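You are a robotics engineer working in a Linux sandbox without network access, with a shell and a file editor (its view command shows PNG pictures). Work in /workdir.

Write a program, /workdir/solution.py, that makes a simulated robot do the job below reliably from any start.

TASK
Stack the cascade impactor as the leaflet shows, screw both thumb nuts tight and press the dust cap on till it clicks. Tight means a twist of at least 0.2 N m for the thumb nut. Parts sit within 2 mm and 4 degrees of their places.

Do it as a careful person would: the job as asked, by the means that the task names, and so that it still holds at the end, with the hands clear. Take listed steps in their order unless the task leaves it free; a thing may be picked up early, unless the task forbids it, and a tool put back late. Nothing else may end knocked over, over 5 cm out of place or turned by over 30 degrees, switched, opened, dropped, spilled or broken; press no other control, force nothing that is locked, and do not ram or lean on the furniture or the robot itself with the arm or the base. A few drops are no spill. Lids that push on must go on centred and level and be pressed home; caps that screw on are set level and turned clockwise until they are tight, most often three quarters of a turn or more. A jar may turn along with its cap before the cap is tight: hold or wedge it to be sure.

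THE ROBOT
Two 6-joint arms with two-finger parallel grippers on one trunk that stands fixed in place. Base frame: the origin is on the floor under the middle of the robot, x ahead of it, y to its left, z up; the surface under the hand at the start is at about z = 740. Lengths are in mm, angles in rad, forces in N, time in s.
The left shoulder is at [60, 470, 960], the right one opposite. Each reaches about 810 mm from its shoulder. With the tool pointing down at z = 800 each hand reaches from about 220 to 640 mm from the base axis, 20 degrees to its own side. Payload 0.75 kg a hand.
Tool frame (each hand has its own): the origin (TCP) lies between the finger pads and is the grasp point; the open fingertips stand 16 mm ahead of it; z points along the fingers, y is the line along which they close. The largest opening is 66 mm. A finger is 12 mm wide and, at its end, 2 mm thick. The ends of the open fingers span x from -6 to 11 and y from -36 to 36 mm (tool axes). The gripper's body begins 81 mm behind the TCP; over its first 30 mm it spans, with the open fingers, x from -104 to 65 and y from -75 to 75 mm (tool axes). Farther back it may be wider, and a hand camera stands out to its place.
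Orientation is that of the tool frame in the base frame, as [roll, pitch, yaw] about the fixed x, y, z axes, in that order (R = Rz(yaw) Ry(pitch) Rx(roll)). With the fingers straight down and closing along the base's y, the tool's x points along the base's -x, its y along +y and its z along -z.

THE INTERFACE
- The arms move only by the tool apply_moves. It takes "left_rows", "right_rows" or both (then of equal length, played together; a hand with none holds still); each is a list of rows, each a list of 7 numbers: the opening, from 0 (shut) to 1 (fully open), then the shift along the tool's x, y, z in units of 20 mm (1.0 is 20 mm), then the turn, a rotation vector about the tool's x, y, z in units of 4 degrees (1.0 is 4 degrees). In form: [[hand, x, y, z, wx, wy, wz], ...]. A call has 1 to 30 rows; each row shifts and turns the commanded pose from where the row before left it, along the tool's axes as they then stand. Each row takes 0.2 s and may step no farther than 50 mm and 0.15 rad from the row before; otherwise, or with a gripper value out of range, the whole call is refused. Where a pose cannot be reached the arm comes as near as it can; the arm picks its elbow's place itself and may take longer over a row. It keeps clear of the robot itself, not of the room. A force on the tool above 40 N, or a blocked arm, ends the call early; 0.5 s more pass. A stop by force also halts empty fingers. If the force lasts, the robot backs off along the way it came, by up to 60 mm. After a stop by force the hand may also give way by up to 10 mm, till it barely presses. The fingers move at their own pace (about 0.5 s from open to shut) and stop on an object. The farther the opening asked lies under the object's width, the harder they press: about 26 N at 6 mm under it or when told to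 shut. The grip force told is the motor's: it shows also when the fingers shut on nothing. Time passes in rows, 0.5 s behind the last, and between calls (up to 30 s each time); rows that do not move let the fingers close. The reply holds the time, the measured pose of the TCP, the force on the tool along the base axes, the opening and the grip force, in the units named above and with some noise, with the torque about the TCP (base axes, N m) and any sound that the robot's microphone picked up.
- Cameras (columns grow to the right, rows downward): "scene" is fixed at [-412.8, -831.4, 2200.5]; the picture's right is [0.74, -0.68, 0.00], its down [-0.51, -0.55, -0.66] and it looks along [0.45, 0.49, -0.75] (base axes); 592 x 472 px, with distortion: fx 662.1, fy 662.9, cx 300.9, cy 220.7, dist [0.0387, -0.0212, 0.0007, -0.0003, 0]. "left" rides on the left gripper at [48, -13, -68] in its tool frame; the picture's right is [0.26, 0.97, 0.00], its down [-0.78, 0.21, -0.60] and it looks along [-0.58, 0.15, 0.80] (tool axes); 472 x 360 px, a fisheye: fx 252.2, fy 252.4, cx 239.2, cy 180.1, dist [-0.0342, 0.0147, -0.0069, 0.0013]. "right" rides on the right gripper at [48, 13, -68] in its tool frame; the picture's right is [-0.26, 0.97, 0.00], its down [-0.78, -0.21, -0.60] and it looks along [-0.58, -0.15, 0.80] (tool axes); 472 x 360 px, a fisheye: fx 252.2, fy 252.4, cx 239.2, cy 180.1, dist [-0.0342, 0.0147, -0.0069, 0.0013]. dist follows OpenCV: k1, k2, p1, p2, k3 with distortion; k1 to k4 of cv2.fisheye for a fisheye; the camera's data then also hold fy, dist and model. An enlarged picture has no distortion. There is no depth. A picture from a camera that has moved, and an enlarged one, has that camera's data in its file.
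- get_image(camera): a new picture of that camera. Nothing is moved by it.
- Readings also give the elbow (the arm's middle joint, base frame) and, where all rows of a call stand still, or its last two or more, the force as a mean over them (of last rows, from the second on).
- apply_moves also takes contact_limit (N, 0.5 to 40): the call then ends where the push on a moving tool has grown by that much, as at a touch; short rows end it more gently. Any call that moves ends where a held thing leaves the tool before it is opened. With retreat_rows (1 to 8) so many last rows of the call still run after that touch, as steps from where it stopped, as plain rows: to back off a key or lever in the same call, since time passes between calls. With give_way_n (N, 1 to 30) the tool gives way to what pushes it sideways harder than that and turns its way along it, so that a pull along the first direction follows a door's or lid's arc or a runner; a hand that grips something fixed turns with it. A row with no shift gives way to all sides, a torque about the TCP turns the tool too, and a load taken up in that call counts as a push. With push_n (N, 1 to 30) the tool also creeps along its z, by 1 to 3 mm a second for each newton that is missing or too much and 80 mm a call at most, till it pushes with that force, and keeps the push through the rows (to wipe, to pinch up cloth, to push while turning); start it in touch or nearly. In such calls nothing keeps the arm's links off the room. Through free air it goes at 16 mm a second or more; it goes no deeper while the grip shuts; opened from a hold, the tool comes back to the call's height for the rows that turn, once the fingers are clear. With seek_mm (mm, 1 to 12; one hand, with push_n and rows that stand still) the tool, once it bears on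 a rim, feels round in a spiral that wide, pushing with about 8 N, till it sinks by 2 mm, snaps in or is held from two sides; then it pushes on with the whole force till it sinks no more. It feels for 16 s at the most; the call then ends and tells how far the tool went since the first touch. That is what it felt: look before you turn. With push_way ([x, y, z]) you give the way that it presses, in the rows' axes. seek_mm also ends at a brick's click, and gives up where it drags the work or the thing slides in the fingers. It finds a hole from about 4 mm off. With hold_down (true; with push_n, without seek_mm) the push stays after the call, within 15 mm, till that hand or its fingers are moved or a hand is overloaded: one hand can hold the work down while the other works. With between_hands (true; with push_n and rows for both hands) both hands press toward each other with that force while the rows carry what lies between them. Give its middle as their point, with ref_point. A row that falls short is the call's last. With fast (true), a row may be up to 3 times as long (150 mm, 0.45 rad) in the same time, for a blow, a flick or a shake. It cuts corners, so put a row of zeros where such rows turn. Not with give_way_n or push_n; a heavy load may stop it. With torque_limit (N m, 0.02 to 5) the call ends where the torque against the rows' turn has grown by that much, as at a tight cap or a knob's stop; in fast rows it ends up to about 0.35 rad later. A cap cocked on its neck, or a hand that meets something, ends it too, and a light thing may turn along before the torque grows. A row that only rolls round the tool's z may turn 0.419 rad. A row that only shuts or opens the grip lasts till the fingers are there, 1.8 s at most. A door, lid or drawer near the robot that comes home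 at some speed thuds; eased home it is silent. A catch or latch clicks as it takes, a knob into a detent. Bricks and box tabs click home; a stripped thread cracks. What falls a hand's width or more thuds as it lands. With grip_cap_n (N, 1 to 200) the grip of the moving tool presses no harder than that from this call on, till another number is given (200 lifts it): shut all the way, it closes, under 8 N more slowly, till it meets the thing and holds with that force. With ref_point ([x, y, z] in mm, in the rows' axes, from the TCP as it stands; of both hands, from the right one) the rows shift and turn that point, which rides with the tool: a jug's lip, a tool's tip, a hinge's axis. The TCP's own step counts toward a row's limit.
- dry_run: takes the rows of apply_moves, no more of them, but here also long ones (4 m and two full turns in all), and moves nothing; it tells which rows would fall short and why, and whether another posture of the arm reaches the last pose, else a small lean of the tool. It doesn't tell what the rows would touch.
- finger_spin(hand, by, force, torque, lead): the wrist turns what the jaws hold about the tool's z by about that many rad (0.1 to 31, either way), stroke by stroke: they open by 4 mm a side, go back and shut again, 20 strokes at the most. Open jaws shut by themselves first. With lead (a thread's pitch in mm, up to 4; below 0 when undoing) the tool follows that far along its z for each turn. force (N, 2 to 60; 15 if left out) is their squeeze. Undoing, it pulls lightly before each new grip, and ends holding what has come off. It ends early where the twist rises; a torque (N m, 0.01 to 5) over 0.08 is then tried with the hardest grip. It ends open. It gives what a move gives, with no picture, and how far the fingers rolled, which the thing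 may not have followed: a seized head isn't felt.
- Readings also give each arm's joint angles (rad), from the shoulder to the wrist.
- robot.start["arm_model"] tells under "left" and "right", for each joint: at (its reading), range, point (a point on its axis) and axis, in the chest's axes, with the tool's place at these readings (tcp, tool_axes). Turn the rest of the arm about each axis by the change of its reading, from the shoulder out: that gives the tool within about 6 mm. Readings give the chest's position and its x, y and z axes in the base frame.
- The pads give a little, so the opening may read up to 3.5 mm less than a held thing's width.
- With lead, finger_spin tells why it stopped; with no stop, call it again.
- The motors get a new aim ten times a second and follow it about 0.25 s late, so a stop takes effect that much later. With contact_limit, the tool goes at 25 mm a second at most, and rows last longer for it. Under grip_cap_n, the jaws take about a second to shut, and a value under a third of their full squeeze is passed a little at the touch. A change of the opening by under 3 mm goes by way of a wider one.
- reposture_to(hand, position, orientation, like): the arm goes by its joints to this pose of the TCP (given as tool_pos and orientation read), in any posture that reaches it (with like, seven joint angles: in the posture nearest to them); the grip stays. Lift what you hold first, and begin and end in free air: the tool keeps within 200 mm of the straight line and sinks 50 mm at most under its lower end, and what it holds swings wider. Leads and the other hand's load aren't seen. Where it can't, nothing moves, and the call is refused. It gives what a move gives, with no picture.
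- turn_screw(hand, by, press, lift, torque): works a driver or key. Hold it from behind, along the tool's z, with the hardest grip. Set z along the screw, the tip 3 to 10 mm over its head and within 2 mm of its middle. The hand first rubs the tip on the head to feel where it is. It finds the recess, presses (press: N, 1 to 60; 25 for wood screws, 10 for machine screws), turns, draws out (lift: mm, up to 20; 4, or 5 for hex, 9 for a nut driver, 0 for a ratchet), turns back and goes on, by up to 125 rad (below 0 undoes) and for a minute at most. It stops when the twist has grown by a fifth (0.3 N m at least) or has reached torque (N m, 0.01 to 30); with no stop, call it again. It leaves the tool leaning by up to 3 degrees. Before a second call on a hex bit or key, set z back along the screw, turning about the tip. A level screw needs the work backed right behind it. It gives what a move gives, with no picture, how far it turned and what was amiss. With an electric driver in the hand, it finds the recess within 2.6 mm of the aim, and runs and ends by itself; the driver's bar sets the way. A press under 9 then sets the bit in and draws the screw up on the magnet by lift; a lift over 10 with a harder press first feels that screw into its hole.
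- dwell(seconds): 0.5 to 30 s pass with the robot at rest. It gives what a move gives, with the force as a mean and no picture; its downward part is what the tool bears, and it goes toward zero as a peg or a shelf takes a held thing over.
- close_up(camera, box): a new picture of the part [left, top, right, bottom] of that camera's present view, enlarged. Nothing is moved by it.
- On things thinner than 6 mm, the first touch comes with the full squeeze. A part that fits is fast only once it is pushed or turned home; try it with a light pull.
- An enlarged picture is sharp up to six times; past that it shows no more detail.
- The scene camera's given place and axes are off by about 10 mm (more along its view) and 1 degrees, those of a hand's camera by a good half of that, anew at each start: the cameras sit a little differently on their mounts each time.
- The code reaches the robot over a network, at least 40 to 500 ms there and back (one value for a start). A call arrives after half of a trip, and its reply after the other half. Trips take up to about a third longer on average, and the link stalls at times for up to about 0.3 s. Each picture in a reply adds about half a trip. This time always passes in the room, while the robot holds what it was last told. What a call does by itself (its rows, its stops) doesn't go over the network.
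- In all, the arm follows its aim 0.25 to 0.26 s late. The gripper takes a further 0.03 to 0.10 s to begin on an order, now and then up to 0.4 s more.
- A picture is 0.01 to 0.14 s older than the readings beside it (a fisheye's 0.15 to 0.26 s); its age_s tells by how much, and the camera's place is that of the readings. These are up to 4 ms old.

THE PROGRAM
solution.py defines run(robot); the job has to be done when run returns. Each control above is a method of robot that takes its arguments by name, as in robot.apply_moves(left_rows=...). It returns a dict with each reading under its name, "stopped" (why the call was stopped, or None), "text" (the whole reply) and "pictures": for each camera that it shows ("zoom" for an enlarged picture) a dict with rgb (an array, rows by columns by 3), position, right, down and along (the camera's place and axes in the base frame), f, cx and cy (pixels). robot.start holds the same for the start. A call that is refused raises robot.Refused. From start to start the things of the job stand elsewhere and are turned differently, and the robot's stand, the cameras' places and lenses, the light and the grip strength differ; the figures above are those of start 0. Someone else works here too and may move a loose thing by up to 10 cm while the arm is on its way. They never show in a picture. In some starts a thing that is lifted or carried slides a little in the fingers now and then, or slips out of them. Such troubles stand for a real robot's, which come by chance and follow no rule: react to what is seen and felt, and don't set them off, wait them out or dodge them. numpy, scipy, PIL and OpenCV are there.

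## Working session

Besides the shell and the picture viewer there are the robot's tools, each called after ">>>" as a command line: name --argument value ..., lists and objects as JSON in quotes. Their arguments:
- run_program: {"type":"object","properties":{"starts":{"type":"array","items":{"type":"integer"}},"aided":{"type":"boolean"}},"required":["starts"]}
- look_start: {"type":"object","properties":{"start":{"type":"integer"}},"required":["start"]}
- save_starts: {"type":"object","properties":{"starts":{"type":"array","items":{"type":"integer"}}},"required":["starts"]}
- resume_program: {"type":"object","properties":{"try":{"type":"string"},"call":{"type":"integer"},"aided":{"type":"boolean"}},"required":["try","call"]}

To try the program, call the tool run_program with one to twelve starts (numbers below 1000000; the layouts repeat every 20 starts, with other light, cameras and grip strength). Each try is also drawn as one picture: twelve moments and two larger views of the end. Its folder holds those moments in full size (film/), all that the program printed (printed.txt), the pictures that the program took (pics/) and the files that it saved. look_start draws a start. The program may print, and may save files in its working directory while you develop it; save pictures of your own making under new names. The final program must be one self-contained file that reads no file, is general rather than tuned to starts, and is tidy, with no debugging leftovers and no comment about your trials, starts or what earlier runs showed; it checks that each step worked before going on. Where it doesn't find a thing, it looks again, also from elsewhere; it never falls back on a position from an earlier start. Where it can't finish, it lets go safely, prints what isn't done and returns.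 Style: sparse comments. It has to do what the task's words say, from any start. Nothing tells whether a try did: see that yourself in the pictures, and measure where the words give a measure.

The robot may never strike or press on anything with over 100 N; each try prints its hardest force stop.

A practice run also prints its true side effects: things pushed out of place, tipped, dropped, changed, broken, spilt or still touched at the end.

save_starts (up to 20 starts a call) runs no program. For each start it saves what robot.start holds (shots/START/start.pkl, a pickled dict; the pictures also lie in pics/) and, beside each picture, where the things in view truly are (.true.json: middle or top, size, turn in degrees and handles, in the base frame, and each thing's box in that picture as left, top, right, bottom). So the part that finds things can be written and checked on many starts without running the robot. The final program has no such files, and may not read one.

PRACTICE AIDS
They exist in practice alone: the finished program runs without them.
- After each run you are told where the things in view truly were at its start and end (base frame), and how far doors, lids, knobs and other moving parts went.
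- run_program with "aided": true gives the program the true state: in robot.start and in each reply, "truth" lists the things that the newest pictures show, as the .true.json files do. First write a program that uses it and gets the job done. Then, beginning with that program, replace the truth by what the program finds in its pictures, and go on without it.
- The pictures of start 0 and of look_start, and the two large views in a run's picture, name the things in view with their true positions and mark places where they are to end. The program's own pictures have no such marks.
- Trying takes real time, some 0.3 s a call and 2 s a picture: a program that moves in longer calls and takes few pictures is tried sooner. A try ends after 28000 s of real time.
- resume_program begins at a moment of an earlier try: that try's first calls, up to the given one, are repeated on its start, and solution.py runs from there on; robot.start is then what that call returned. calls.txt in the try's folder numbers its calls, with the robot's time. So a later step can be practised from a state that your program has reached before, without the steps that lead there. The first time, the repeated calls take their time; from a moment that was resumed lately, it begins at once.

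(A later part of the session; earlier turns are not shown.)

```bash
cd /workdir && cat src/a_geom.py src/b_cam.py src/c_kin.py src/d_shapes.py
```

```text
import numpy as np
from scipy.spatial.transform import Rotation

UP = np.array([0.0, 0.0, 1.0])


def rot(v):
    return Rotation.from_rotvec(v).as_matrix()


def rotvec(R):
    return Rotation.from_matrix(R).as_rotvec()


def unit(v):
    v = np.asarray(v, float)
    return v / np.maximum(np.linalg.norm(v, axis=-1, keepdims=True), 1e-12)


def frame(R=None, p=(0, 0, 0)):
    T = np.eye(4)
    if R is not None:
        T[:3, :3] = R
    T[:3, 3] = p
    return T


def inv(T):
    return frame(T[:3, :3].T, -T[:3, :3].T @ T[:3, 3])


def apply(T, P):
    return np.asarray(P, float) @ T[:3, :3].T + T[:3, 3]
from a_geom import *
import cv2


class View:
    """A picture with its lens; points are in the camera's frame (x right, y down, z ahead)."""

    def __init__(self, pic):
        self.rgb = np.ascontiguousarray(pic['rgb'], np.uint8)
        self.h, self.w = self.rgb.shape[:2]
        self.f = np.array([pic['f'], pic.get('fy', pic['f'])], float)
        self.c = np.array([pic['cx'], pic['cy']], float)
        self.model = pic.get('model')
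        self.dist = np.array(pic.get('dist', np.zeros(5)), float)
        self.told = frame(rot(rotvec(np.c_[pic['right'], pic['down'], pic['along']])), pic['position'])
        self.pose = self.told

    def project(self, P):
        P = np.asarray(P, float)
        k = self.dist
        if self.model == 'fisheye':
            r = np.maximum(np.hypot(P[..., 0], P[..., 1]), 1e-9)
            t = np.minimum(np.arctan2(r, P[..., 2]), 1.6)
            s = t * t
            m = P[..., :2] * (t * (1 + s * (k[0] + s * (k[1] + s * (k[2] + s * k[3])))) / r)[..., None]
        else:
            m = P[..., :2] / np.maximum(P[..., 2:], 1.0)
            if self.model == 'radial':
                s = np.minimum((m * m).sum(-1, keepdims=True), 1.0)
                m = m * (1 + s * (k[0] + s * (k[1] + s * k[4])))
        return m * self.f + self.c

    def ray(self, uv):
        m = (np.asarray(uv, float) - self.c) / self.f
        d = np.maximum(np.linalg.norm(m, axis=-1, keepdims=True), 1e-9)
        k, t = self.dist, d
        if self.model == 'fisheye':
            for _ in range(6):
                s = t * t
                t = d / (1 + s * (k[0] + s * (k[1] + s * (k[2] + s * k[3]))))
            return np.concatenate([m / d * np.sin(t), np.cos(t)], -1)
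        if self.model == 'radial':
            for _ in range(6):
                s = t * t
                t = d / (1 + s * (k[0] + s * (k[1] + s * k[4])))
        return unit(np.concatenate([m / d * t, np.ones_like(d)], -1))

    def pixel(self, P):
        return self.project(apply(inv(self.pose), P))

    def on_level(self, uv, z):
        d = self.ray(uv) @ self.pose[:3, :3].T
        return self.pose[:3, 3] + d * ((z - self.pose[2, 3]) / np.minimum(d[..., 2:], -1e-3))
from a_geom import *

UPPER_ARM, FOREARM, HAND_LENGTH = np.array([59.5, 0.0, 300.0]), 300.0, 199.8
Q_LOW = np.array([-3.05, -1.81, 0.035, -3.05, -1.83, -3.05])
Q_HIGH = np.array([3.05, 1.22, 3.10, 3.05, 2.19, 3.05])
SHOULDER = {'left': np.array([60.0, 470.0, 960.0]), 'right': np.array([60.0, -470.0, 960.0])}


def rot_y(a):
    c, s = np.cos(a), np.sin(a)
    return np.array([[c, 0, s], [0, 1, 0], [-s, 0, c]])


def rot_z(a):
    c, s = np.cos(a), np.sin(a)
    return np.array([[c, -s, 0], [s, c, 0], [0, 0, 1]])


def leaning(heading, lean):
    """Tool axes with the fingers pointing `lean` off straight down, toward `heading`."""
    return rot_z(heading) @ rot_y(np.pi - lean)


def forward(side, q):
    R = rot_z(q[0]) @ rot_y(q[1])
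    elbow = SHOULDER[side] + R @ UPPER_ARM
    R = R @ rot_y(q[2])
    wrist = elbow + FOREARM * R[:, 2]
    R = R @ rot_z(q[3]) @ rot_y(q[4]) @ rot_z(q[5])
    return frame(R, wrist + HAND_LENGTH * R[:, 2])


def elbow_of(side, q):
    return SHOULDER[side] + rot_z(q[0]) @ rot_y(q[1]) @ UPPER_ARM


def inverse(side, T, near=None, margin=0.0):
    """Joint angles for a tool pose (nearest to `near` if given), or None if out of reach."""
    w = T[:3, 3] - HAND_LENGTH * T[:3, 2] - SHOULDER[side]
    d, upper = np.linalg.norm(w), np.linalg.norm(UPPER_ARM)
    if not 120 < d < upper + FOREARM - 0.5 - 100 * margin:
        return None
    line = np.arctan2(np.hypot(w[0], w[1]), w[2])
    q0 = np.arctan2(w[1], w[0])
    q1 = line - np.arccos((upper**2 + d**2 - FOREARM**2) / (2 * upper * d)) - np.arctan2(UPPER_ARM[0], UPPER_ARM[2])
    pitch = line + np.arccos((FOREARM**2 + d**2 - upper**2) / (2 * FOREARM * d))
    M = (rot_z(q0) @ rot_y(pitch)).T @ T[:3, :3]
    q = np.array([q0, q1, pitch - q1, np.arctan2(M[1, 2], M[0, 2]),
                  np.arccos(np.clip(M[2, 2], -1, 1)), np.arctan2(M[2, 1], -M[2, 0])])
    options = [q]
    if near is not None:
        options.append(q * [1, 1, 1, 1, -1, 1] - np.pi * np.sign(q) * [0, 0, 0, 1, 0, 1])
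        options = [min(options, key=lambda o: np.abs(o - near).sum())]
    q = options[0]
    return q if np.all(q > Q_LOW + margin) and np.all(q < Q_HIGH - margin) else None


def joint_axes(side, q):
    """Each joint's axis and a point on it."""
    R = rot_z(q[0]) @ rot_y(q[1] + q[2])
    elbow = elbow_of(side, q)
    wrist = elbow + FOREARM * R[:, 2]
    W = R @ rot_z(q[3]) @ rot_y(q[4])
    return (np.array([UP, R[:, 1], R[:, 1], R[:, 2], W[:, 1], W[:, 2]]),
            np.array([SHOULDER[side], SHOULDER[side], elbow, wrist, wrist, wrist]))
from b_cam import *

SIGHT_STEPS = 0.6 * 1.3 ** np.arange(20)


def circle(x, y, z, r, weight=1.0):
    a = np.linspace(0, 2 * np.pi, int(16 + 2.6 * r), endpoint=False)
    c, s, o = np.cos(a), np.sin(a), np.ones_like(a)
    return np.c_[x + r * c, y + r * s, z * o, -s, c, 0 * o, weight * o]


def segment(a, b, weight=1.0, spacing=2.5):
    a, b = np.array(a, float), np.array(b, float)
    n = int(max(2, np.linalg.norm(b - a) / spacing))
    t = (np.arange(n)[:, None] + 0.5) / n
    return np.c_[a + t * (b - a), np.tile(unit(b - a), (n, 1)), np.full(n, weight)]


class Turned:
    """A solid of revolution: its profile (r, z) and the circles (r, z, weight) that show on it."""

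    def __init__(self, profile, circles, at=(0, 0)):
        self.profile, self.at = np.array(profile, float), np.array(at, float)
        self.fixed = np.vstack([circle(*at, z, r, w) for r, z, w in circles])
        size = (self.profile.max(0) * 10).astype(int) + 5
        self.section = np.zeros(size[::-1], np.uint8)
        cv2.fillPoly(self.section, [np.round(self.profile * 10).astype(np.int32) + [0, 2]], 1)
        self.section = cv2.erode(self.section, np.ones((3, 3), np.uint8)).astype(bool)

    def edges(self, eye):
        out = [self.fixed]
        d = eye[:2] - self.at
        for (r0, z0), (r1, z1) in zip(self.profile, self.profile[1:]):
            if r0 == r1 and z1 - z0 > 2.5 and np.linalg.norm(d) > r0 + 1:
                for s in (-1, 1):
                    a = np.arctan2(d[1], d[0]) + s * np.arccos(r0 / np.linalg.norm(d))
                    x, y = self.at + r0 * np.array([np.cos(a), np.sin(a)])
                    out.append(segment((x, y, z0), (x, y, z1), spacing=max(1.0, (z1 - z0) / 30)))
        return np.vstack(out)

    def hides(self, P, D, reach):
        Q = P[:, :2] - self.at
        nearest = -(Q * D[:, :2]).sum(1) / np.maximum((D[:, :2] ** 2).sum(1), 1e-6)
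        t = np.c_[np.tile(SIGHT_STEPS, (len(P), 1)), np.maximum(nearest, 0.6)]
        t = np.minimum(t, reach[:, None])
        r = np.hypot(Q[:, :1] + t * D[:, :1], Q[:, 1:] + t * D[:, 1:2])
        rows = np.clip(np.round((P[:, 2:] + t * D[:, 2:]) * 10).astype(int) + 2, 0, len(self.section) - 1)
        return self.section[rows, np.minimum(np.round(r * 10).astype(int), self.section.shape[1] - 1)].any(1)


class Slab:
    """A flat bar on z = 0 with holes (x, r) along its middle."""

    def __init__(self, length, width, height, holes=()):
        self.half, self.height, self.holes = np.array([length, width]) / 2, height, holes
        corners = [self.half * s for s in ((1, 1), (-1, 1), (-1, -1), (1, -1))]
        out = []
        for a, b in zip(corners, corners[1:] + corners[:1]):
            out += [segment((*a, height), (*b, height)), segment((*a, 0), (*b, 0), 0.4),
                    segment((*a, 0), (*a, height), 0.7)]
        out += [circle(x, 0, height, r, 0.6) for x, r in holes]
        self.fixed = np.vstack(out)

    def edges(self, eye):
        return self.fixed

    def hides(self, P, D, reach):
        X = P[:, None] + np.minimum(SIGHT_STEPS, reach[:, None])[..., None] * D[:, None]
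        inside = np.all(np.abs(X[..., :2]) < self.half - 0.1, -1) & (X[..., 2] > 0.1) & (X[..., 2] < self.height - 0.1)
        for x, r in self.holes:
            inside &= np.hypot(X[..., 0] - x, X[..., 1]) > r + 0.1
        return inside.any(1)


class Placed:
    """Solids set at a pose within a larger assembly."""

    def __init__(self, solids, pose):
        self.solids, self.pose, self.back = solids, pose, inv(pose)

    def edges(self, eye):
        E = np.vstack([s.edges(apply(self.back, eye)) for s in self.solids])
        return np.c_[apply(self.pose, E[:, :3]), E[:, 3:6] @ self.pose[:3, :3].T, E[:, 6]]

    def hides(self, P, D, reach):
        return np.any([s.hides(apply(self.back, P), D @ self.pose[:3, :3], reach) for s in self.solids], 0)


FINGERTIP = 15.6
# Sections of a finger: distance from the tip, x from and to, y from and to (beyond half the gap).
FINGER = np.array([[0, -1.2, 8.6, 0, 2], [14, -6.2, 11.5, 1.4, 8.2], [28, -11.2, 14.4, 2.8, 14.3],
                   [45, -17.2, 18, 4.5, 21.8], [52, -20.5, 21, 5, 25], [58, -24, 26, 5.3, 27],
                   [68, -29, 29.5, 6.3, 28.5], [76, -27, 27, 7, 29], [90, -21, 21, 7, 29]])


class Fingers:
    """Both fingers in the tool's frame."""

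    def __init__(self, gap):
        self.half = max(gap, 0) / 2

    def corner(self, section, x, y, side):
        row = FINGER[section]
        return row[1 + x], side * (self.half + row[3 + y]), FINGERTIP - row[0]

    def sections(self, side):
        return np.array([[self.corner(k, x, y, side) for x in (0, 1) for y in (0, 1)] for k in range(len(FINGER))])

    def edges(self, eye):
        lines = (((0, 1, 0), (0, 0, 0)), ((0, 0, 0), (3, 0, 0)), ((0, 1, 1), (2, 1, 1)))
        return np.vstack([segment(self.corner(*a, side), self.corner(*b, side), spacing=1.0)
                          for side in (-1, 1) for a, b in lines])

    def hides(self, P, D, reach):
        return np.zeros(len(P), bool)


class SolidFingers(Fingers):
    def hides(self, P, D, reach):
        t = np.maximum(reach[:, None] - np.arange(15, 125, 3.0), 0)
        X = P[:, None] + t[..., None] * D[:, None]
        s, y = FINGERTIP - X[..., 2], np.abs(X[..., 1]) - self.half
        x0, x1, y0, y1 = (np.interp(s, FINGER[:, 0], FINGER[:, k]) for k in range(1, 5))
        return ((s > -1) & (X[..., 0] > x0 - 1) & (X[..., 0] < x1 + 1) & (y > y0 - 0.3) & (y < y1 + 1)).any(1)


def unhidden(solids, P, eye):
    reach = np.linalg.norm(eye - P, axis=1)
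    D = (eye - P) / reach[:, None]
    return ~np.any([s.hides(P, D, reach) for s in solids], 0)


def ring(h, marks=()):
    return [Turned([(0, 0), (19.5, 0), (20.5, 1), (20.5, 4), (25, 4), (25, h), (22.3, h), (21, h - 1.3),
                    (21, h - 5), (0, h - 5)],
                   [(24.9, h - 0.1, 1), (24.9, 4.1, 0.7), (22.3, h, 0.5), (21, h - 1.3, 0.5), (21, h - 5, 0.3),
                    *marks])]


ROD_OFFSET, ROD_SHOULDER, ROD_TOP, CUP_TOP = 48.0, 168.0, 189.0, 36.0
RODS = [Turned([(0, 10), (6.5, 10), (6.5, ROD_SHOULDER), (4, ROD_SHOULDER), (4, ROD_TOP - 1), (3, ROD_TOP),
                (0, ROD_TOP)], [(6.5, 10, 1), (6.5, ROD_SHOULDER, 1), (3.3, ROD_TOP, 1)], (s * ROD_OFFSET, 0))
        for s in (-1, 1)]
SHAPES = {
    'filter': ring(16, [(18, 11, 1)]),
    'plate': ring(16, [(13.5, 11, 1)]),
    'stage': ring(19),
    'cone': [Turned([(0, 0), (20.5, 0), (20.5, 4), (25, 4), (25, 14), (7, 24), (7, 55), (0, 55)],
                    [(25, 4, 0.7), (25, 14, 1), (7, 55, 1)])],
    'nut': [Turned([(4.2, 0), (8, 0), (8, 5), (13.4, 5), (13.4, 15), (4.2, 15)],
                   [(13.2, 14.6, 1), (4.2, 15, 1.5), (13.2, 5.3, 0.7)])],
    'cap': [Turned([(0, 0), (10, 0), (10, 14), (9, 15), (0, 15)], [(10, 0, 1), (9.8, 14.3, 1)])],
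    'yoke': [Slab(124, 26, 9, [(-ROD_OFFSET, 5.5), (0, 8.5), (ROD_OFFSET, 5.5)])],
    'base': [Slab(140, 90, 10),
             Turned([(0, 10), (25, 10), (25, CUP_TOP), (21.5, CUP_TOP), (21, CUP_TOP - 5), (0, CUP_TOP - 5)],
                    [(25, 10, 1), (25, CUP_TOP, 1), (21.3, CUP_TOP - 1, 0.3)]), *RODS],
}
```

```bash
cd /workdir && cat src/e_fit.py src/f_colour.py
```

```text
from d_shapes import *
from collections import namedtuple

Fit = namedtuple('Fit', 'pose information slope match shown')


def sample(image, uv):
    uv = np.asarray(uv, np.float32)
    flat = uv.reshape(-1, uv.shape[-2], 2)
    out = cv2.remap(image, flat[..., 0], flat[..., 1], cv2.INTER_LINEAR, borderMode=cv2.BORDER_REPLICATE)
    return out.reshape(uv.shape[:-1] + image.shape[2:])


def nudge(T, d):
    return frame(rot(d[3:]) @ T[:3, :3], T[:3, 3] + d[:3])


def difference(A, B):
    return np.r_[A[:3, 3] - B[:3, 3], rotvec(A[:3, :3] @ B[:3, :3].T)]


def spread(shift, turn):
    return np.diag(np.square(np.r_[np.broadcast_to(shift, 3), np.broadcast_to(turn, 3)]))


class EdgeView(View):
    """A picture prepared for laying models over its edges."""

    def __init__(self, pic):
        super().__init__(pic)
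        self.smooth = cv2.GaussianBlur(self.rgb.astype(np.float32), (0, 0), 0.7)
        tone = np.log(self.smooth + 25)
        gx, gy = cv2.Sobel(tone, -1, 1, 0) / 8, cv2.Sobel(tone, -1, 0, 1) / 8
        power = (gx * gx + gy * gy).sum(-1)
        self.grain = np.dstack([(gx * gx - gy * gy).sum(-1), 2 * (gx * gy).sum(-1)]) / (power + 0.004)[..., None]
        self.inside = np.zeros((self.h, self.w), np.uint8)
        self.inside[3:-3, 3:-3] = 1
        if self.model == 'fisheye':
            v, u = np.mgrid[:self.h, :self.w]
            self.inside[np.hypot(u - self.c[0], v - self.c[1]) > 0.98 * self.f[0]] = 0
        self.blockers = []

    def shows(self, uv):
        k = np.round(uv).astype(int)
        return self.inside[np.clip(k[..., 1], 0, self.h - 1), np.clip(k[..., 0], 0, self.w - 1)] > 0

    def model_edges(self, solids, T):
        """The edge points of a model that this picture can show, and their share of all that face it."""
        eye = apply(inv(T), self.pose[:3, 3])
        E = np.vstack([s.edges(eye) for s in solids])
        E = E[unhidden(solids, E[:, :3], eye)]
        whole = max(E[:, 6].sum(), 1)
        P = apply(inv(self.pose) @ T, E[:, :3])
        E = E[self.shows(self.project(P)) & (P[:, 2] > 10)]
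        for others, B in self.blockers:
            to_blocker = inv(self.pose @ B) @ T
            E = E[unhidden(others, apply(to_blocker, E[:, :3]), apply(to_blocker, eye))]
        return E, E[:, 6].sum() / whole

    def trace(self, E, T):
        """Pixels and unit normals of model edges."""
        M = inv(self.pose) @ T
        uv = self.project(apply(M, E[:, :3]))
        along = self.project(apply(M, E[:, :3] + 0.2 * E[:, 3:6])) - uv
        return uv, unit(along[:, ::-1] * [1, -1])

    def search(self, solids, T, reach, scales=(1.0,)):
        """Slides the model over the picture; gives the best score and the pose moved there."""
        E = self.model_edges(solids, T)[0]
        uv, n = self.trace(E, T)
        origin = self.pixel(T[:3, 3])
        wanted = (np.c_[n[:, 0] ** 2 - n[:, 1] ** 2, 2 * n[:, 0] * n[:, 1]] * E[:, 6:]).astype(np.float32)
        pad = 2 * reach + 1
        grain = np.pad(self.grain * self.inside[..., None], ((pad, pad), (pad, pad), (0, 0)))
        windows = np.lib.stride_tricks.sliding_window_view(grain, (pad, pad), (0, 1))
        best = (-1.0, T)
        for scale in scales:
            k = np.round(origin + (uv - origin) * scale).astype(int) + pad - reach
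            k = np.clip(k, 0, [self.w + pad, self.h + pad])
            total = np.einsum('ncvu,nc->vu', windows[k[:, 1], k[:, 0]], wanted)
            v, u = np.unravel_index(total.argmax(), total.shape)
            score = total[v, u] / (E[:, 6].sum() + 5)
            if score > best[0]:
                far = np.linalg.norm(T[:3, 3] - self.pose[:3, 3]) / scale
                best = (score, frame(T[:3, :3], apply(self.pose, self.ray(origin + [u - reach, v - reach]) * far)))
        return best

    def nearest_edges(self, uv, n, width):
        steps = np.arange(-int(5 * width) - 3, int(5 * width) + 4) * 0.5
        line = sample(self.smooth, uv[:, None] + steps[:, None] * n[:, None])
        rise = line[:, 2:] - line[:, :-2]
        level = line[:, 2:-2] + 25
        a, b, c = (np.linalg.norm(r / level, axis=-1) for r in (rise[:, :-2], rise[:, 1:-1], rise[:, 2:]))
        place = steps[2:-2] + 0.25 * (a - c) / np.minimum(a - 2 * b + c, -1e-6)
        strength = np.where((b >= a) & (b > c), b * b / (b * b + 0.004), 0)
        pick = np.arange(len(uv)), (strength * np.sqrt(b) * np.exp(-0.5 * (steps[2:-2] / width) ** 2)).argmax(1)
        offset = np.clip(place[pick], steps[0], steps[-1])
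        g = unit(sample(self.grain, uv + offset[:, None] * n))
        aligned = g[:, 0] * (n[:, 0] ** 2 - n[:, 1] ** 2) + g[:, 1] * 2 * n[:, 0] * n[:, 1]
        return offset, strength[pick] * np.clip(2 * aligned - 0.8, 0, 1)

    def fit(self, solids, T, slack, prior=None, widths=(2.5, 1.5, 1, 1)):
        """Refines a pose on the edges; slack is the covariance of the prior pose (base axes)."""
        prior = T if prior is None else prior
        pull = np.linalg.inv(slack)
        for k, width in enumerate(widths):
            if k % 2 == 0:
                E, shown = self.model_edges(solids, T)
            if len(E) < 15:
                return Fit(T, np.zeros((6, 6)), np.zeros(6), 0.0, 0.0)
            uv, n = self.trace(E, T)
            offset, strength = self.nearest_edges(uv, n, width)
            arm = E[:, :3] @ T[:3, :3].T
            G = np.stack([((self.pixel(arm + T[:3, 3] + 0.1 * e) - uv) * n).sum(1) * 10 for e in np.eye(3)], 1)
            J = np.c_[G, np.cross(arm, G)]
            miss = offset
            for _ in range(4):
                w = E[:, 6] * strength / (1 + (miss / (0.6 * width)) ** 2) ** 2
                H = (J * w[:, None]).T @ J
                step = np.linalg.solve(H + pull, J.T @ (w * offset) + pull @ difference(prior, T))
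                miss = offset - J @ step
            T = nudge(T, step)
        met = E[:, 6] * np.minimum(2 * strength, 1) * np.exp(-0.5 * (miss / width) ** 2)
        return Fit(T, H, J.T @ (w * miss), met.sum() / E[:, 6].sum(), shown)
from e_fit import *

TABLE = 740.0
CELL = 2.0
GRID_X, GRID_Y = np.arange(150, 780, CELL), np.arange(-640, 640, CELL)
GRID = np.stack(np.meshgrid(GRID_X, GRID_Y, indexing='ij'), -1)
# Hue range (degrees) and saturation range in log colour ratios, balanced on the mat.
HUES = {'mat': (185, 255, 0.09, 0.25), 'green': (202, 240, 0.25, 9), 'teal': (160, 200, 0.2, 9),
        'blue': (100, 155, 0.25, 9), 'purple': (40, 90, 0.2, 9), 'red': (340, 380, 0.28, 9),
        'orange': (300, 335, 0.4, 9), 'yellow': (255, 300, 0.23, 9), 'beige': (272, 320, 0.09, 0.23)}


def disc_mean(mask, outer, inner=0.0):
    n = int(outer / CELL)
    r = np.hypot(*np.mgrid[-n:n + 1, -n:n + 1]) * CELL
    kernel = ((r <= outer) & (r >= inner)).astype(np.float32)
    return cv2.filter2D(mask.astype(np.float32), -1, kernel / kernel.sum())


class Plan:
    """A picture laid flat on the table, with each cell sorted by colour."""

    def __init__(self, view, height=12.0):
        uv = view.pixel(np.dstack([GRID, np.full(GRID.shape[:2], TABLE + height)]))
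        eye = view.pose[:3, 3]
        self.seen = view.shows(uv) & (sample(view.uncovered, uv) > 0)
        self.seen &= np.linalg.norm(GRID - eye[:2], axis=-1) < 1.5 * (eye[2] - TABLE)
        tone = np.log(sample(view.smooth, uv) + 6)
        tint, light = tone[..., ::2] - tone[..., 1:2], tone.max(-1)
        mat_tint, mat_light = np.array([-0.17, -0.12]), 5.0
        for width in (0.11, 0.06, 0.04):
            like = self.seen & (np.linalg.norm(tint - mat_tint, axis=-1) < width)
            if like.sum() > 200:
                mat_tint, mat_light = np.median(tint[like], 0), np.median(light[like])
        tint = tint - mat_tint - [0.125, 0.105]
        hue, vivid = np.degrees(np.arctan2(tint[..., 1], tint[..., 0])), np.linalg.norm(tint, axis=-1)
        self.colour = {name: self.seen & ((hue - a) % 360 < b - a) & (vivid > low) & (vivid <= high)
                       for name, (a, b, low, high) in HUES.items()}
        dark = light < mat_light - 0.7
        self.colour['black'] = self.seen & dark & (vivid < 0.2)
        self.colour['grey'] = self.seen & ~dark & (vivid < 0.09)

    def spots(self, zones):
        """Places where every zone (colours, inner and outer radius, share wanted) is met, best first."""
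        score = np.ones(self.seen.shape)
        for colours, inner, outer, share in zones:
            seen = disc_mean(self.seen, outer, inner)
            found = disc_mean(np.any([self.colour[c] for c in colours.split()], 0), outer, inner) / (seen + 0.05)
            score *= np.where((found > share) & (seen > 0.55), found, 0)
        score = cv2.GaussianBlur(score, (0, 0), 1.5)
        out = []
        while score.max() > 0.005 and len(out) < 6:
            out.append(GRID[np.unravel_index(score.argmax(), score.shape)])
            score[np.linalg.norm(GRID - out[-1], axis=-1) < 30] = 0
        return out

    def bars(self):
        """Middles and directions of long teal patches."""
        count, labels = cv2.connectedComponents(self.colour['teal'].astype(np.uint8))
        out = []
        for k in np.flatnonzero(np.bincount(labels.ravel(), minlength=count) * CELL**2 > 1500):
            if k:
                middle, size, angle = cv2.minAreaRect(GRID[labels == k].astype(np.float32))
                if 105 < max(size) < 150 and min(size) < 45:
                    out.append((np.array(middle), np.radians(angle + 90 * (size[1] > size[0]))))
        return out


Kind = namedtuple('Kind', 'solids count zones radius height width tip_height')


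def stage(colour):
    return Kind(SHAPES['stage'], 1, [(colour, 0, 14, 0.6), (colour, 16, 23, 0.6), ('mat', 34, 42, 0.35)], 25, 19, 50, 6.5)


KINDS = {
    'red stage': stage('red'), 'blue stage': stage('blue'), 'yellow stage': stage('yellow'),
    'filter holder': Kind(SHAPES['filter'], 1, [('purple', 19, 25, 0.5), ('mat', 34, 42, 0.35)], 25, 16, 50, 5.5),
    'green stage': stage('green'),
    'yoke bar': Kind(SHAPES['yoke'], 1, None, 63, 9, 26, 2.0),
    'dust cap': Kind(SHAPES['cap'], 1, [('orange', 0, 8, 0.6), ('mat', 20, 27, 0.45)], 10, 15, 20, 4.0),
    'base': Kind(SHAPES['base'], 1, [('black', 0, 24, 0.35), ('grey', 34, 44, 0.35), ('mat', 85, 100, 0.3)],
                 84, ROD_TOP, 0, 0),
    'inlet cone': Kind(SHAPES['cone'], 1, [('black', 0, 23, 0.6), ('mat', 34, 42, 0.35)], 25, 55, 14, 36.0),
    'collection plate': Kind(SHAPES['plate'], 4, [('beige', 0, 10, 0.5), ('grey black', 16, 24, 0.3),
                                                  ('mat', 34, 42, 0.35)], 25, 16, 50, 5.5),
    'thumb nut': Kind(SHAPES['nut'], 2, [('yellow beige', 6, 12, 0.5), ('mat', 21, 28, 0.5)], 13.5, 15, 27, 5.0),
}
```

```bash
cd /workdir && cat src/g_world.py dev.py mont.py
```

```text
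from f_colour import *
from c_kin import *

# Per arm: joint offsets, sag under weight, the root's pose, the hand's pose, and what is left over nearby.
ARM_ERRORS = np.r_[[0.05] * 6, [0.003, 0.006, 0.015, 0.015], [5.0] * 3, [0.012] * 3, [1.0] * 3, [0.006] * 3,
                   [0.5] * 3, [0.002] * 3]
LEFT_OVER = slice(22, 28)


def weight_torques(side, q):
    axes, points = joint_axes(side, q)
    loads = ((7.8, 0.3 * points[1] + 0.7 * points[2], 2), (7.4, (points[2] + points[3]) / 2, 3),
             (7.8, points[3] + 80 * axes[5], 6))
    torques = np.zeros(6)
    for weight, place, joints in loads:
        lever = place - points[:joints]
        torques[:joints] += weight * (axes[:joints, 1] * lever[:, 0] - axes[:joints, 0] * lever[:, 1]) / 1000
    return torques


def camera_mount(side):
    s = 1 if side == 'right' else -1
    axes = [[-0.256 * s, -0.7757, -0.577], [0.9667, -0.2053 * s, -0.1528 * s], [0, -0.5967, 0.8024]]
    return frame(rot(rotvec(axes)), [47.7, 12.65 * s, -68.3])


class Thing:
    def __init__(self, name, slot):
        self.name, self.kind, self.slot = name, KINDS[name], slot
        self.solids = list(self.kind.solids)
        self.known = False
        self.loose = True


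class World:
    """A Kalman filter over both arms' errors and the places of the things on the table."""

    def __init__(self):
        n = len(ARM_ERRORS)
        self.arm_slot = {'left': slice(0, n), 'right': slice(n, 2 * n)}
        names = [name for name, kind in KINDS.items() for _ in range(kind.count)]
        self.things = [Thing(name, slice(2 * n + 3 * k, 2 * n + 3 * k + 3)) for k, name in enumerate(names)]
        self.base = self.named('base')[0]
        self.mount = {side: camera_mount(side) for side in SHOULDER}
        self.x = np.zeros(2 * n + 3 * len(names))
        self.loosen()

    def named(self, name):
        return [t for t in self.things if t.name == name]

    def loosen(self):
        self.P = np.diag(np.square(np.r_[ARM_ERRORS, ARM_ERRORS, [30, 30, 0.2] * len(self.things)]))
        self.last_q = {}

    def put(self, thing, place, yaw, doubt):
        k = thing.slot
        self.x[k], self.P[k], self.P[:, k] = (*place[:2], yaw), 0, 0
        self.P[k, k] = np.diag(np.square([doubt, doubt, doubt / 100]))
        thing.known = True

    def unsettle(self, thing, doubt):
        self.P[thing.slot, thing.slot] += np.diag(np.square([doubt, doubt, doubt / 100]))

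    def pose(self, thing):
        x, y, yaw = self.x[thing.slot]
        return frame(rot_z(yaw), (x, y, TABLE))

    def ends(self, side, e):
        root = frame(None, SHOULDER[side]) @ frame(rot(e[13:16]), e[10:13]) @ frame(None, -SHOULDER[side])
        return root, frame(rot(e[19:22]), e[16:19])

    def bend(self, side, q, e):
        return e[:6] + np.r_[0, e[6:10], 0] * weight_torques(side, q)

    def tool(self, side, q, e=None):
        """The tool's true pose at these joint readings."""
        e = self.x[self.arm_slot[side]] if e is None else e
        root, hand = self.ends(side, e)
        return nudge(root @ forward(side, q + self.bend(side, q, e)) @ hand, e[LEFT_OVER])

    def joints(self, side, T, near=None, margin=0.02):
        """The joint readings at which the tool truly has this pose."""
        e = self.x[self.arm_slot[side]]
        root, hand = self.ends(side, e)
        true = inverse(side, inv(root) @ nudge(T, -e[LEFT_OVER]) @ inv(hand), near)
        if true is None:
            return None
        q = true - self.bend(side, true - e[:6], e)
        straight = np.arctan2(UPPER_ARM[0], UPPER_ARM[2])
        free = np.all(q > Q_LOW + margin) and np.all(q < Q_HIGH - margin)
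        return q if free and min(q[2], true[2]) > straight + 0.1 + 2 * margin else None

    def enter(self, view):
        """Lets the left-over error fade with the way travelled since this arm's last picture."""
        side = view.side
        keep = np.exp(-np.linalg.norm(view.q - self.last_q.get(side, view.q + 9)) / 0.7)
        k = np.arange(len(self.x))[self.arm_slot[side]][LEFT_OVER]
        self.x[k] *= keep
        self.P[k] *= keep
        self.P[:, k] *= keep
        self.P[k, k] += (1.06 - keep**2) * ARM_ERRORS[LEFT_OVER] ** 2
        self.last_q[side] = view.q
        e = self.x[self.arm_slot[side]]
        T = self.tool(side, view.q)
        view.sway = np.stack([difference(self.tool(side, view.q, e + d), T) / d.sum()
                              for d in np.diag(ARM_ERRORS / 100)], 1)
        view.pose = T @ self.mount[side]

    def sensitivity(self, view, thing):
        """How the thing's seeming pose in this picture depends on the state."""
        lever = self.pose(thing)[:3, 3] - (view.pose @ inv(self.mount[view.side]))[:3, 3]
        A = np.zeros((6, len(self.x)))
        A[:, self.arm_slot[view.side]] = -np.r_[view.sway[:3] + np.cross(view.sway[3:].T, lever).T, view.sway[3:]]
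        A[[0, 1, 5], thing.slot] = np.eye(3)
        return A

    def measure(self, view, thing, start=None):
        """Fits a thing where it is expected, or at `start`."""
        T = self.pose(thing)
        A = self.sensitivity(view, thing)
        slack = A @ self.P @ A.T + spread(0.4, 0.004)
        far = np.linalg.norm(T[:3, 3] - view.pose[:3, 3])
        if start is None:
            doubt = np.sqrt(np.linalg.eigvalsh(slack[:3, :3])[-1])
            start = T
            if doubt * view.f[0] / far > 0.8 and thing is not self.base:
                start = view.search(thing.solids, T, int(np.clip(3 * doubt * view.f[0] / far, 3, 16)))[1]
        widths = (4, 3, 2, 1.5, 1, 1) if thing is self.base else (2.5, 1.5, 1, 1)
        return view.fit(thing.solids, start, 2 * slack, T, widths)

    def absorb(self, view, thing, fit):
        """Takes a fit into the filter, unless it is poor or contradicts what is known."""
        if fit.match < 0.4 or fit.shown < (0.1 if thing is self.base else 0.5):
            return False
        A = self.sensitivity(view, thing)
        floor = spread(0.1, 0.001) if thing is self.base else spread(0.15, 0.01)
        temper = np.linalg.inv(np.eye(6) + fit.information @ floor)
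        H = temper @ fit.information
        b = H @ difference(fit.pose, self.pose(thing)) + temper @ fit.slope
        C = A @ self.P @ A.T
        S = np.linalg.inv(np.eye(6) + H @ C)
        if (S @ b) @ (C + floor) @ (S @ b) > 40:
            return False
        gain = self.P @ A.T @ S
        self.x += gain @ b
        self.P -= gain @ H @ A @ self.P
        self.P = (self.P + self.P.T) / 2
        view.pose = self.tool(view.side, view.q) @ self.mount[view.side]
        return True

    def confirm(self, view, thing):
        return self.absorb(view, thing, self.measure(view, thing))

    def candidates(self, view, plan, name):
        """Poses at which the picture shows such a thing standing on the table, best first."""
        kind, solids = KINDS[name], self.named(name)[0].solids
        if name == 'yoke bar':
            guesses = [[frame(rot_z(yaw), (*p, TABLE))] for p, yaw in plan.bars()]
        elif name == 'base':
            eye = view.pose[:3, 3]
            guesses = [[frame(rot_z(yaw), (*(p + (eye[:2] - p) * 12 / (eye[2] - TABLE)), TABLE))
                        for yaw in np.radians(np.arange(0, 180, 4))] for p in plan.spots(kind.zones)[:2]]
        else:
            guesses = [[frame(None, (*p, TABLE))] for p in plan.spots(kind.zones)]
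        fits = []
        for group in guesses:
            outline = solids[:2] if name == 'base' else solids
            reach = int((14 if name == 'base' else 8) * view.f[0] / np.linalg.norm(group[0][:3, 3] - view.pose[:3, 3]))
            T = max((view.search(outline, T, reach, (0.96, 1.0, 1.04)) for T in group), key=lambda found: found[0])[1]
            fit = view.fit(outline, T, spread(8.0, (0.02, 0.02, 0.1)))
            if name == 'base':
                fit = view.fit(solids, fit.pose, spread(8.0, (0.02, 0.02, 0.1)), widths=(4, 3, 2, 1.5, 1, 1))
            if fit.match > 0.42 and fit.shown > 0.6:
                fits.append(fit)
        return [fit.pose for fit in sorted(fits, key=lambda fit: -fit.match)]

    def discover(self, view, names):
        """Finds things of these kinds by colour and outline; gives those that the picture shows."""
        plan, seen = Plan(view), []
        found = {name: [inv(view.pose) @ T for T in self.candidates(view, plan, name)] for name in names}
        for name in names:
            for in_camera in found[name]:
                T = view.pose @ in_camera
                options = [t for t in self.named(name) if t.loose and t not in seen]
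                near = [t for t in options if t.known and np.linalg.norm(self.x[t.slot][:2] - T[:2, 3])
                        < (70 if t.kind.count == 1 else 25)]
                thing = next(iter(near + [t for t in options if not t.known]), None)
                if thing is None:
                    continue
                was_known, yaw = thing.known, np.arctan2(T[1, 0], T[0, 0])
                if not was_known:
                    self.put(thing, T[:3, 3], yaw, 30.0)
                elif np.cos(yaw - self.x[thing.slot][2]) < 0:
                    T = T @ frame(rot_z(np.pi))
                if self.absorb(view, thing, self.measure(view, thing, T)):
                    seen.append(thing)
                else:
                    thing.known = was_known
        return seen

    def find_mount(self, view, gap):
        """Where the camera truly sits on the hand, from the outline of the open fingers."""
        view.pose, fingers = camera_mount(view.side), [Fingers(gap)]
        T = view.search(fingers, np.eye(4), 45, np.arange(0.84, 1.19, 0.02))[1]
        fit = view.fit(fingers, T, spread(5.0, 0.006), np.eye(4))
        if fit.match > 0.7:
            self.mount[view.side] = inv(fit.pose) @ view.pose
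        return fit.match > 0.7

    def mask_fingers(self, view, gap):
        to_camera = inv(self.mount[view.side])
        view.blockers = [([SolidFingers(gap)], to_camera)]
        covered = np.zeros((view.h, view.w), np.uint8)
        for side in (-1, 1):
            rings = Fingers(gap).sections(side)
            rings = np.concatenate([rings, (rings + rings[:, [1, 3, 0, 2]]) / 2], 1)
            for pair in zip(rings, rings[1:]):
                uv = view.project(apply(to_camera, np.vstack(pair)))
                cv2.fillConvexPoly(covered, cv2.convexHull(np.clip(uv, -3000, 3000).astype(np.int32)), 1)
        view.uncovered = 1 - cv2.dilate(covered, np.ones((7, 7), np.uint8))
import sys,json,pickle,glob,os
sys.path.insert(0,'/workdir/src')
import numpy as np, cv2
from PIL import Image
np.set_printoptions(precision=2,suppress=True,linewidth=200)
def loadpic(f):
    d=json.load(open(f[:-4]+'.json'));d['rgb']=np.array(Image.open(f).convert('RGB'));return d
TR=pickle.load(open('/workdir/tmp/truth.pkl','rb'))
def grid(ims,cols,out):
    h=max(i.shape[0] for i in ims);w=max(i.shape[1] for i in ims)
    M=np.zeros((h*((len(ims)+cols-1)//cols),w*cols,3),np.uint8)
    for k,i in enumerate(ims):
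        if i.ndim==2:i=np.dstack([i]*3)
        M[k//cols*h:k//cols*h+i.shape[0],k%cols*w:k%cols*w+i.shape[1]]=i
    Image.fromarray(M).save(out)
def overlay(v,items,scale=2,gain=1.0):
    im=cv2.resize(np.clip(v.rgb*float(gain),0,255).astype(np.uint8),None,fx=scale,fy=scale,interpolation=cv2.INTER_CUBIC)
    for solids,T in items:
        E=v.model_edges(solids,T)[0];uv,n=v.trace(E,T);ok=v.shows(uv)
        for p,o in zip(uv,ok):
            x,y=np.round((p+.5)*scale-.5).astype(int)
            if 0<=x<im.shape[1]-1 and 0<=y<im.shape[0]-1: im[y:y+2,x:x+2]=(255,0,255) if o else (0,160,255)
    return im
KIND={'impactor base':'base','filter holder':'filter','collection plate':'plate','jet stage':'stage','inlet cone':'cone','yoke bar':'yoke','thumb nut':'nut','dust cap':'cap'}
def plot(series,w=300,h=220,title=''):
    im=np.full((h,w,3),255,np.uint8)
    X=np.concatenate([s[0] for s in series]);Y=np.concatenate([s[1] for s in series])
    x0,x1,y0,y1=X.min(),X.max()+1e-9,Y.min(),Y.max()+1e-9
    for (x,y),c in zip(series,((200,0,0),(0,0,220),(0,150,0),(0,0,0),(200,120,0),(150,0,150))):
        for a,b in zip(x,y): cv2.circle(im,(int(10+(a-x0)/(x1-x0)*(w-20)),int(h-20-(b-y0)/(y1-y0)*(h-40))),3,c,-1)
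    cv2.putText(im,f'{title} y {y0:.1f}..{y1:.1f}',(3,12),0,.42,(0,0,0));cv2.putText(im,f'x {x0:.2f}..{x1:.2f}',(3,h-4),0,.42,(0,0,0));im[-1]=0;im[:,-1]=0
    return im
import sys
from PIL import Image, ImageDraw
def mont(out, files, cols=3, scale=1.0, label=True):
    ims=[Image.open(f).convert('RGB') for f in files]
    if scale!=1: ims=[i.resize((int(i.width*scale),int(i.height*scale)),Image.LANCZOS) for i in ims]
    w=max(i.width for i in ims);h=max(i.height for i in ims)
    rows=(len(ims)+cols-1)//cols
    M=Image.new('RGB',(w*cols,h*rows))
    for k,i in enumerate(ims):
        if label: ImageDraw.Draw(i).text((2,2),files[k].split('/')[-1],fill=(255,255,0))
        M.paste(i,((k%cols)*w,(k//cols)*h))
    M.save(out)
if __name__=='__main__':
    mont(sys.argv[1],sys.argv[4:],int(sys.argv[2]),float(sys.argv[3]))
```

```bash
cd /workdir && cat solution.py && head -40 tmp/truth.txt && ls runs runs/005_start13 pics shots/0 shots/0/pics
```

```text
import sys;sys.path.insert(0,'/workdir/src')
import pickle,time
from c_kin import *
np.set_printoptions(precision=1,suppress=True,linewidth=200)
LOG=[];FING=[]
def pose(r,h):
    return frame(Rotation.from_euler('xyz',r[h+'_orientation']).as_matrix(),r[h+'_tool_pos'])
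def joints(r,h):
    q=np.array(r[h+'_joint angles'])[[0,1,3,4,5,6]]
    return q*([-1,1,1,-1,1,-1] if h=='left' else 1)
def run(robot):
    rng=np.random.default_rng(1)
    cmd={h:pose(robot.start,h) for h in SHOULDER}
    qc={h:inverse(h,cmd[h]) for h in SHOULDER}
    base=[t for t in robot.start['truth'] if t['name']=='impactor base'][0]['centre']
    def go(h,q,g=1.0):
        n=1
        while 1:
            Ts=[cmd[h]]+[forward(h,qc[h]+(q-qc[h])*(i+1)/n) for i in range(n)]
            D=[inv(a)@b for a,b in zip(Ts,Ts[1:])]
            if all(np.linalg.norm(d[:3,3])<45 and np.linalg.norm(rotvec(d[:3,:3]))<0.14 for d in D):break
            n+=1
        rows=[[g,*map(float,d[:3,3]/20),*map(float,rotvec(d[:3,:3])/np.radians(4))] for d in D]
        rows+=[[g,0,0,0,0,0,0]]*5
        for i in range(0,len(rows),30):
            r=robot.apply_moves(**{h+'_rows':rows[i:i+30]})
        cmd[h]=Ts[-1];qc[h]=q
        return r
    for h in ('left','right'):
        s=1 if h=='left' else -1
        T=frame(leaning(-s*0.2,0.0),[300,s*400,1000])
        r=robot.reposture_to(hand=h,position=T[:3,3].tolist(),orientation=Rotation.from_matrix(T[:3,:3]).as_euler('xyz').tolist())
        cmd[h]=T;qc[h]=inverse(h,T)
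    for h in ('left','right'):
        s=1 if h=='left' else -1
        home=qc[h].copy()
        k=0
        while k<22:
            low=k>=10
            p=np.array([rng.uniform(270,450),base[1]+s*(rng.uniform(200,380) if k>=9 else rng.uniform(-30,300)),rng.uniform(850,920) if low else rng.uniform(1000,1030)])
            d=p-SHOULDER[h]
            T=frame(leaning(np.arctan2(d[1],d[0])+rng.uniform(-0.9,0.9)-s*0.5*low,rng.uniform(0,0.7) if low else rng.uniform(-0.4,0.15))@rot_z(rng.uniform(-0.4,0.4)),p)
            q=inverse(h,T,margin=0.1)
            if q is None or q[4]<0.35 or abs(q[3])>1.8: continue
            r=go(h,q,g=[1,0.75,0.4,0][k%4])
            t=time.time();pic=robot.get_image(camera=h)['pictures'][h]
            qm=inverse(h,pose(r,h),joints(r,h))
            print(h,k,(qm-q)*1000,r['stopped'],round(time.time()-t,1),file=open('out.txt','a'))
            LOG.append(dict(h=h,qc=q,q=qm,r={k:v for k,v in r.items() if k not in('truth','pictures')},pic=pic))
            k+=1
            if k in (11,15):
              for sg in (1,-1,1,-1):
                go(h,q+sg*0.05*np.array([1,-1,1,1,1,1]))
                r=go(h,q);pic=robot.get_image(camera=h)['pictures'][h]
                LOG.append(dict(h=h,qc=q,q=inverse(h,pose(r,h),joints(r,h)),r={k:v for k,v in r.items() if k not in('truth','pictures')},pic=pic))
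        go(h,home)
        q=inverse(h,frame(leaning(-s*1.3,-0.5),[400,s*330,900]))
        for g in (1,0.76,0.4,0.0):
            r=go(h,q,g)
            FING.append(dict(h=h,gap=r[h+'_finger_gap'],pics=[robot.get_image(camera=h)['pictures'][h]]+[robot.close_up(camera=h,box=b)['pictures']['zoom'] for b in ([100,60,380,340],)]))
        go(h,home)
    pickle.dump(FING,open('fing.pkl','wb'))
    pickle.dump(LOG,open('log.pkl','wb'))
== start 0 16 [268.7, 107.2, 1078.8] [362.1, -207.7, 1030.3] [0.1, -0.0, 960.0] [-412.8 -831.4 2200.5]
    collection plate [270.0, 242.0, 748.0] [50.0, 50.0, 16.0] -176.0 0 [740.0, 756.0] {}
    collection plate [302.0, 73.0, 748.0] [50.0, 50.0, 16.0] 170.0 0 [740.0, 756.0] {}
    collection plate [363.0, -236.0, 748.0] [50.0, 50.0, 16.0] 32.0 0 [740.0, 756.0] {}
    collection plate [438.0, 184.0, 748.0] [50.0, 50.0, 16.0] -95.0 0 [740.0, 756.0] {}
    dust cap [454.0, -216.0, 748.0] [20.0, 20.0, 15.0] 80.0 0 [740.0, 755.0] {}
    filter holder [566.0, -339.0, 748.0] [50.0, 50.0, 16.0] -139.0 0 [740.0, 756.0] {}
    impactor base [441.0, 63.0, 834.0] [140.0, 90.0, 189.0] -88.0 0 [740.0, 929.0] {}
    inlet cone [402.0, 333.0, 767.0] [50.0, 50.0, 55.0] -3.0 0 [740.0, 795.0] {}
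    jet stage [296.0, -61.0, 749.0] [50.0, 50.0, 19.0] -5.0 0 [740.0, 759.0] {}
    jet stage [339.0, 203.0, 749.0] [50.0, 50.0, 19.0] -87.0 0 [740.0, 759.0] {}
    jet stage [376.0, -347.0, 749.0] [50.0, 50.0, 19.0] 7.0 0 [740.0, 759.0] {}
    jet stage [497.0, 300.0, 749.0] [50.0, 50.0, 19.0] -19.0 0 [740.0, 759.0] {}
    leaflet [575.0, -32.0, 888.0] [420.0, 115.0, 296.0] -89.0 0 [740.0, 1036.0] {}
    thumb nut [264.0, -233.0, 747.0] [27.0, 27.0, 15.0] 155.0 0 [740.0, 755.0] {}
    thumb nut [490.0, -417.0, 747.0] [27.0, 27.0, 15.0] 107.0 0 [740.0, 755.0] {}
    yoke bar [410.0, -119.0, 744.0] [124.0, 26.0, 9.0] -37.0 0 [740.0, 749.0] {}
== start 1 16 [339.2, 95.5, 970.6] [349.3, -290.9, 1031.3] [-0.0, -0.1, 959.9] [  91.9 -124.4 1790.8]
    collection plate [264.0, 7.0, 748.0] [50.0, 50.0, 16.0] 65.0 0 [740.0, 756.0] {}
    collection plate [267.0, 216.0, 748.0] [50.0, 50.0, 16.0] 90.0 0 [740.0, 756.0] {}
    collection plate [400.0, 29.0, 748.0] [50.0, 50.0, 16.0] 110.0 0 [740.0, 756.0] {}
    collection plate [432.0, -286.0, 748.0] [50.0, 50.0, 16.0] 88.0 0 [740.0, 756.0] {}
    dust cap [467.0, -345.0, 748.0] [20.0, 20.0, 15.0] -145.0 0 [740.0, 755.0] {}
    filter holder [250.0, -470.0, 748.0] [50.0, 50.0, 16.0] 11.0 0 [740.0, 756.0] {}
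    impactor base [396.0, -98.0, 834.0] [140.0, 90.0, 189.0] -11.0 0 [740.0, 929.0] {}
    inlet cone [405.0, 124.0, 767.0] [50.0, 50.0, 55.0] -95.0 0 [740.0, 795.0] {}
    jet stage [413.0, -213.0, 749.0] [50.0, 50.0, 19.0] 15.0 0 [740.0, 759.0] {}
    jet stage [443.0, 203.0, 749.0] [50.0, 50.0, 19.0] -60.0 0 [740.0, 759.0] {}
    jet stage [480.0, 32.0, 749.0] [50.0, 50.0, 19.0] 177.0 0 [740.0, 759.0] {}
    jet stage [538.0, -387.0, 749.0] [50.0, 50.0, 19.0] -119.0 0 [740.0, 759.0] {}
    leaflet [583.0, -80.0, 888.0] [420.0, 115.0, 296.0] -90.0 0 [740.0, 1036.0] {}
    thumb nut [299.0, -318.0, 747.0] [27.0, 27.0, 15.0] -39.0 0 [740.0, 755.0] {}
    thumb nut [307.0, -221.0, 747.0] [27.0, 27.0, 15.0] -169.0 0 [740.0, 755.0] {}
    yoke bar [259.0, -122.0, 744.0] [124.0, 26.0, 9.0] 94.0 0 [740.0, 749.0] {}
== start 2 16 [310.4, 168.9, 1062.1] [342.6, -80.7, 970.6] [-0.0, 0.0, 960.0] [-174.8  -91.2 2062.2]
    collection plate [233.0, -289.0, 748.0] [50.0, 50.0, 16.0] -90.0 0 [740.0, 756.0] {}
    collection plate [235.0, 184.0, 748.0] [50.0, 50.0, 16.0] 152.0 0 [740.0, 756.0] {}
    collection plate [343.0, 196.0, 748.0] [50.0, 50.0, 16.0] -93.0 0 [740.0, 756.0] {}
    collection plate [366.0, 300.0, 748.0] [50.0, 50.0, 16.0] -166.0 0 [740.0, 756.0] {}
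    dust cap [277.0, -87.0, 748.0] [20.0, 20.0, 15.0] -70.0 0 [740.0, 755.0] {}
pics:

runs:
002_start1
002_start8
003_start8
004_start13
004_start18
005_start13
005_start18

runs/005_start13:
calls.txt
film
film.png
fing.pkl
log.pkl
out.txt
pics
printed.txt
solution.py

shots/0:
pics
start.pkl

shots/0/pics:
000_left.json
000_left.png
000_left.true.json
000_right.json
000_right.png
000_right.true.json
000_scene.json
000_scene.png
000_scene.true.json
```

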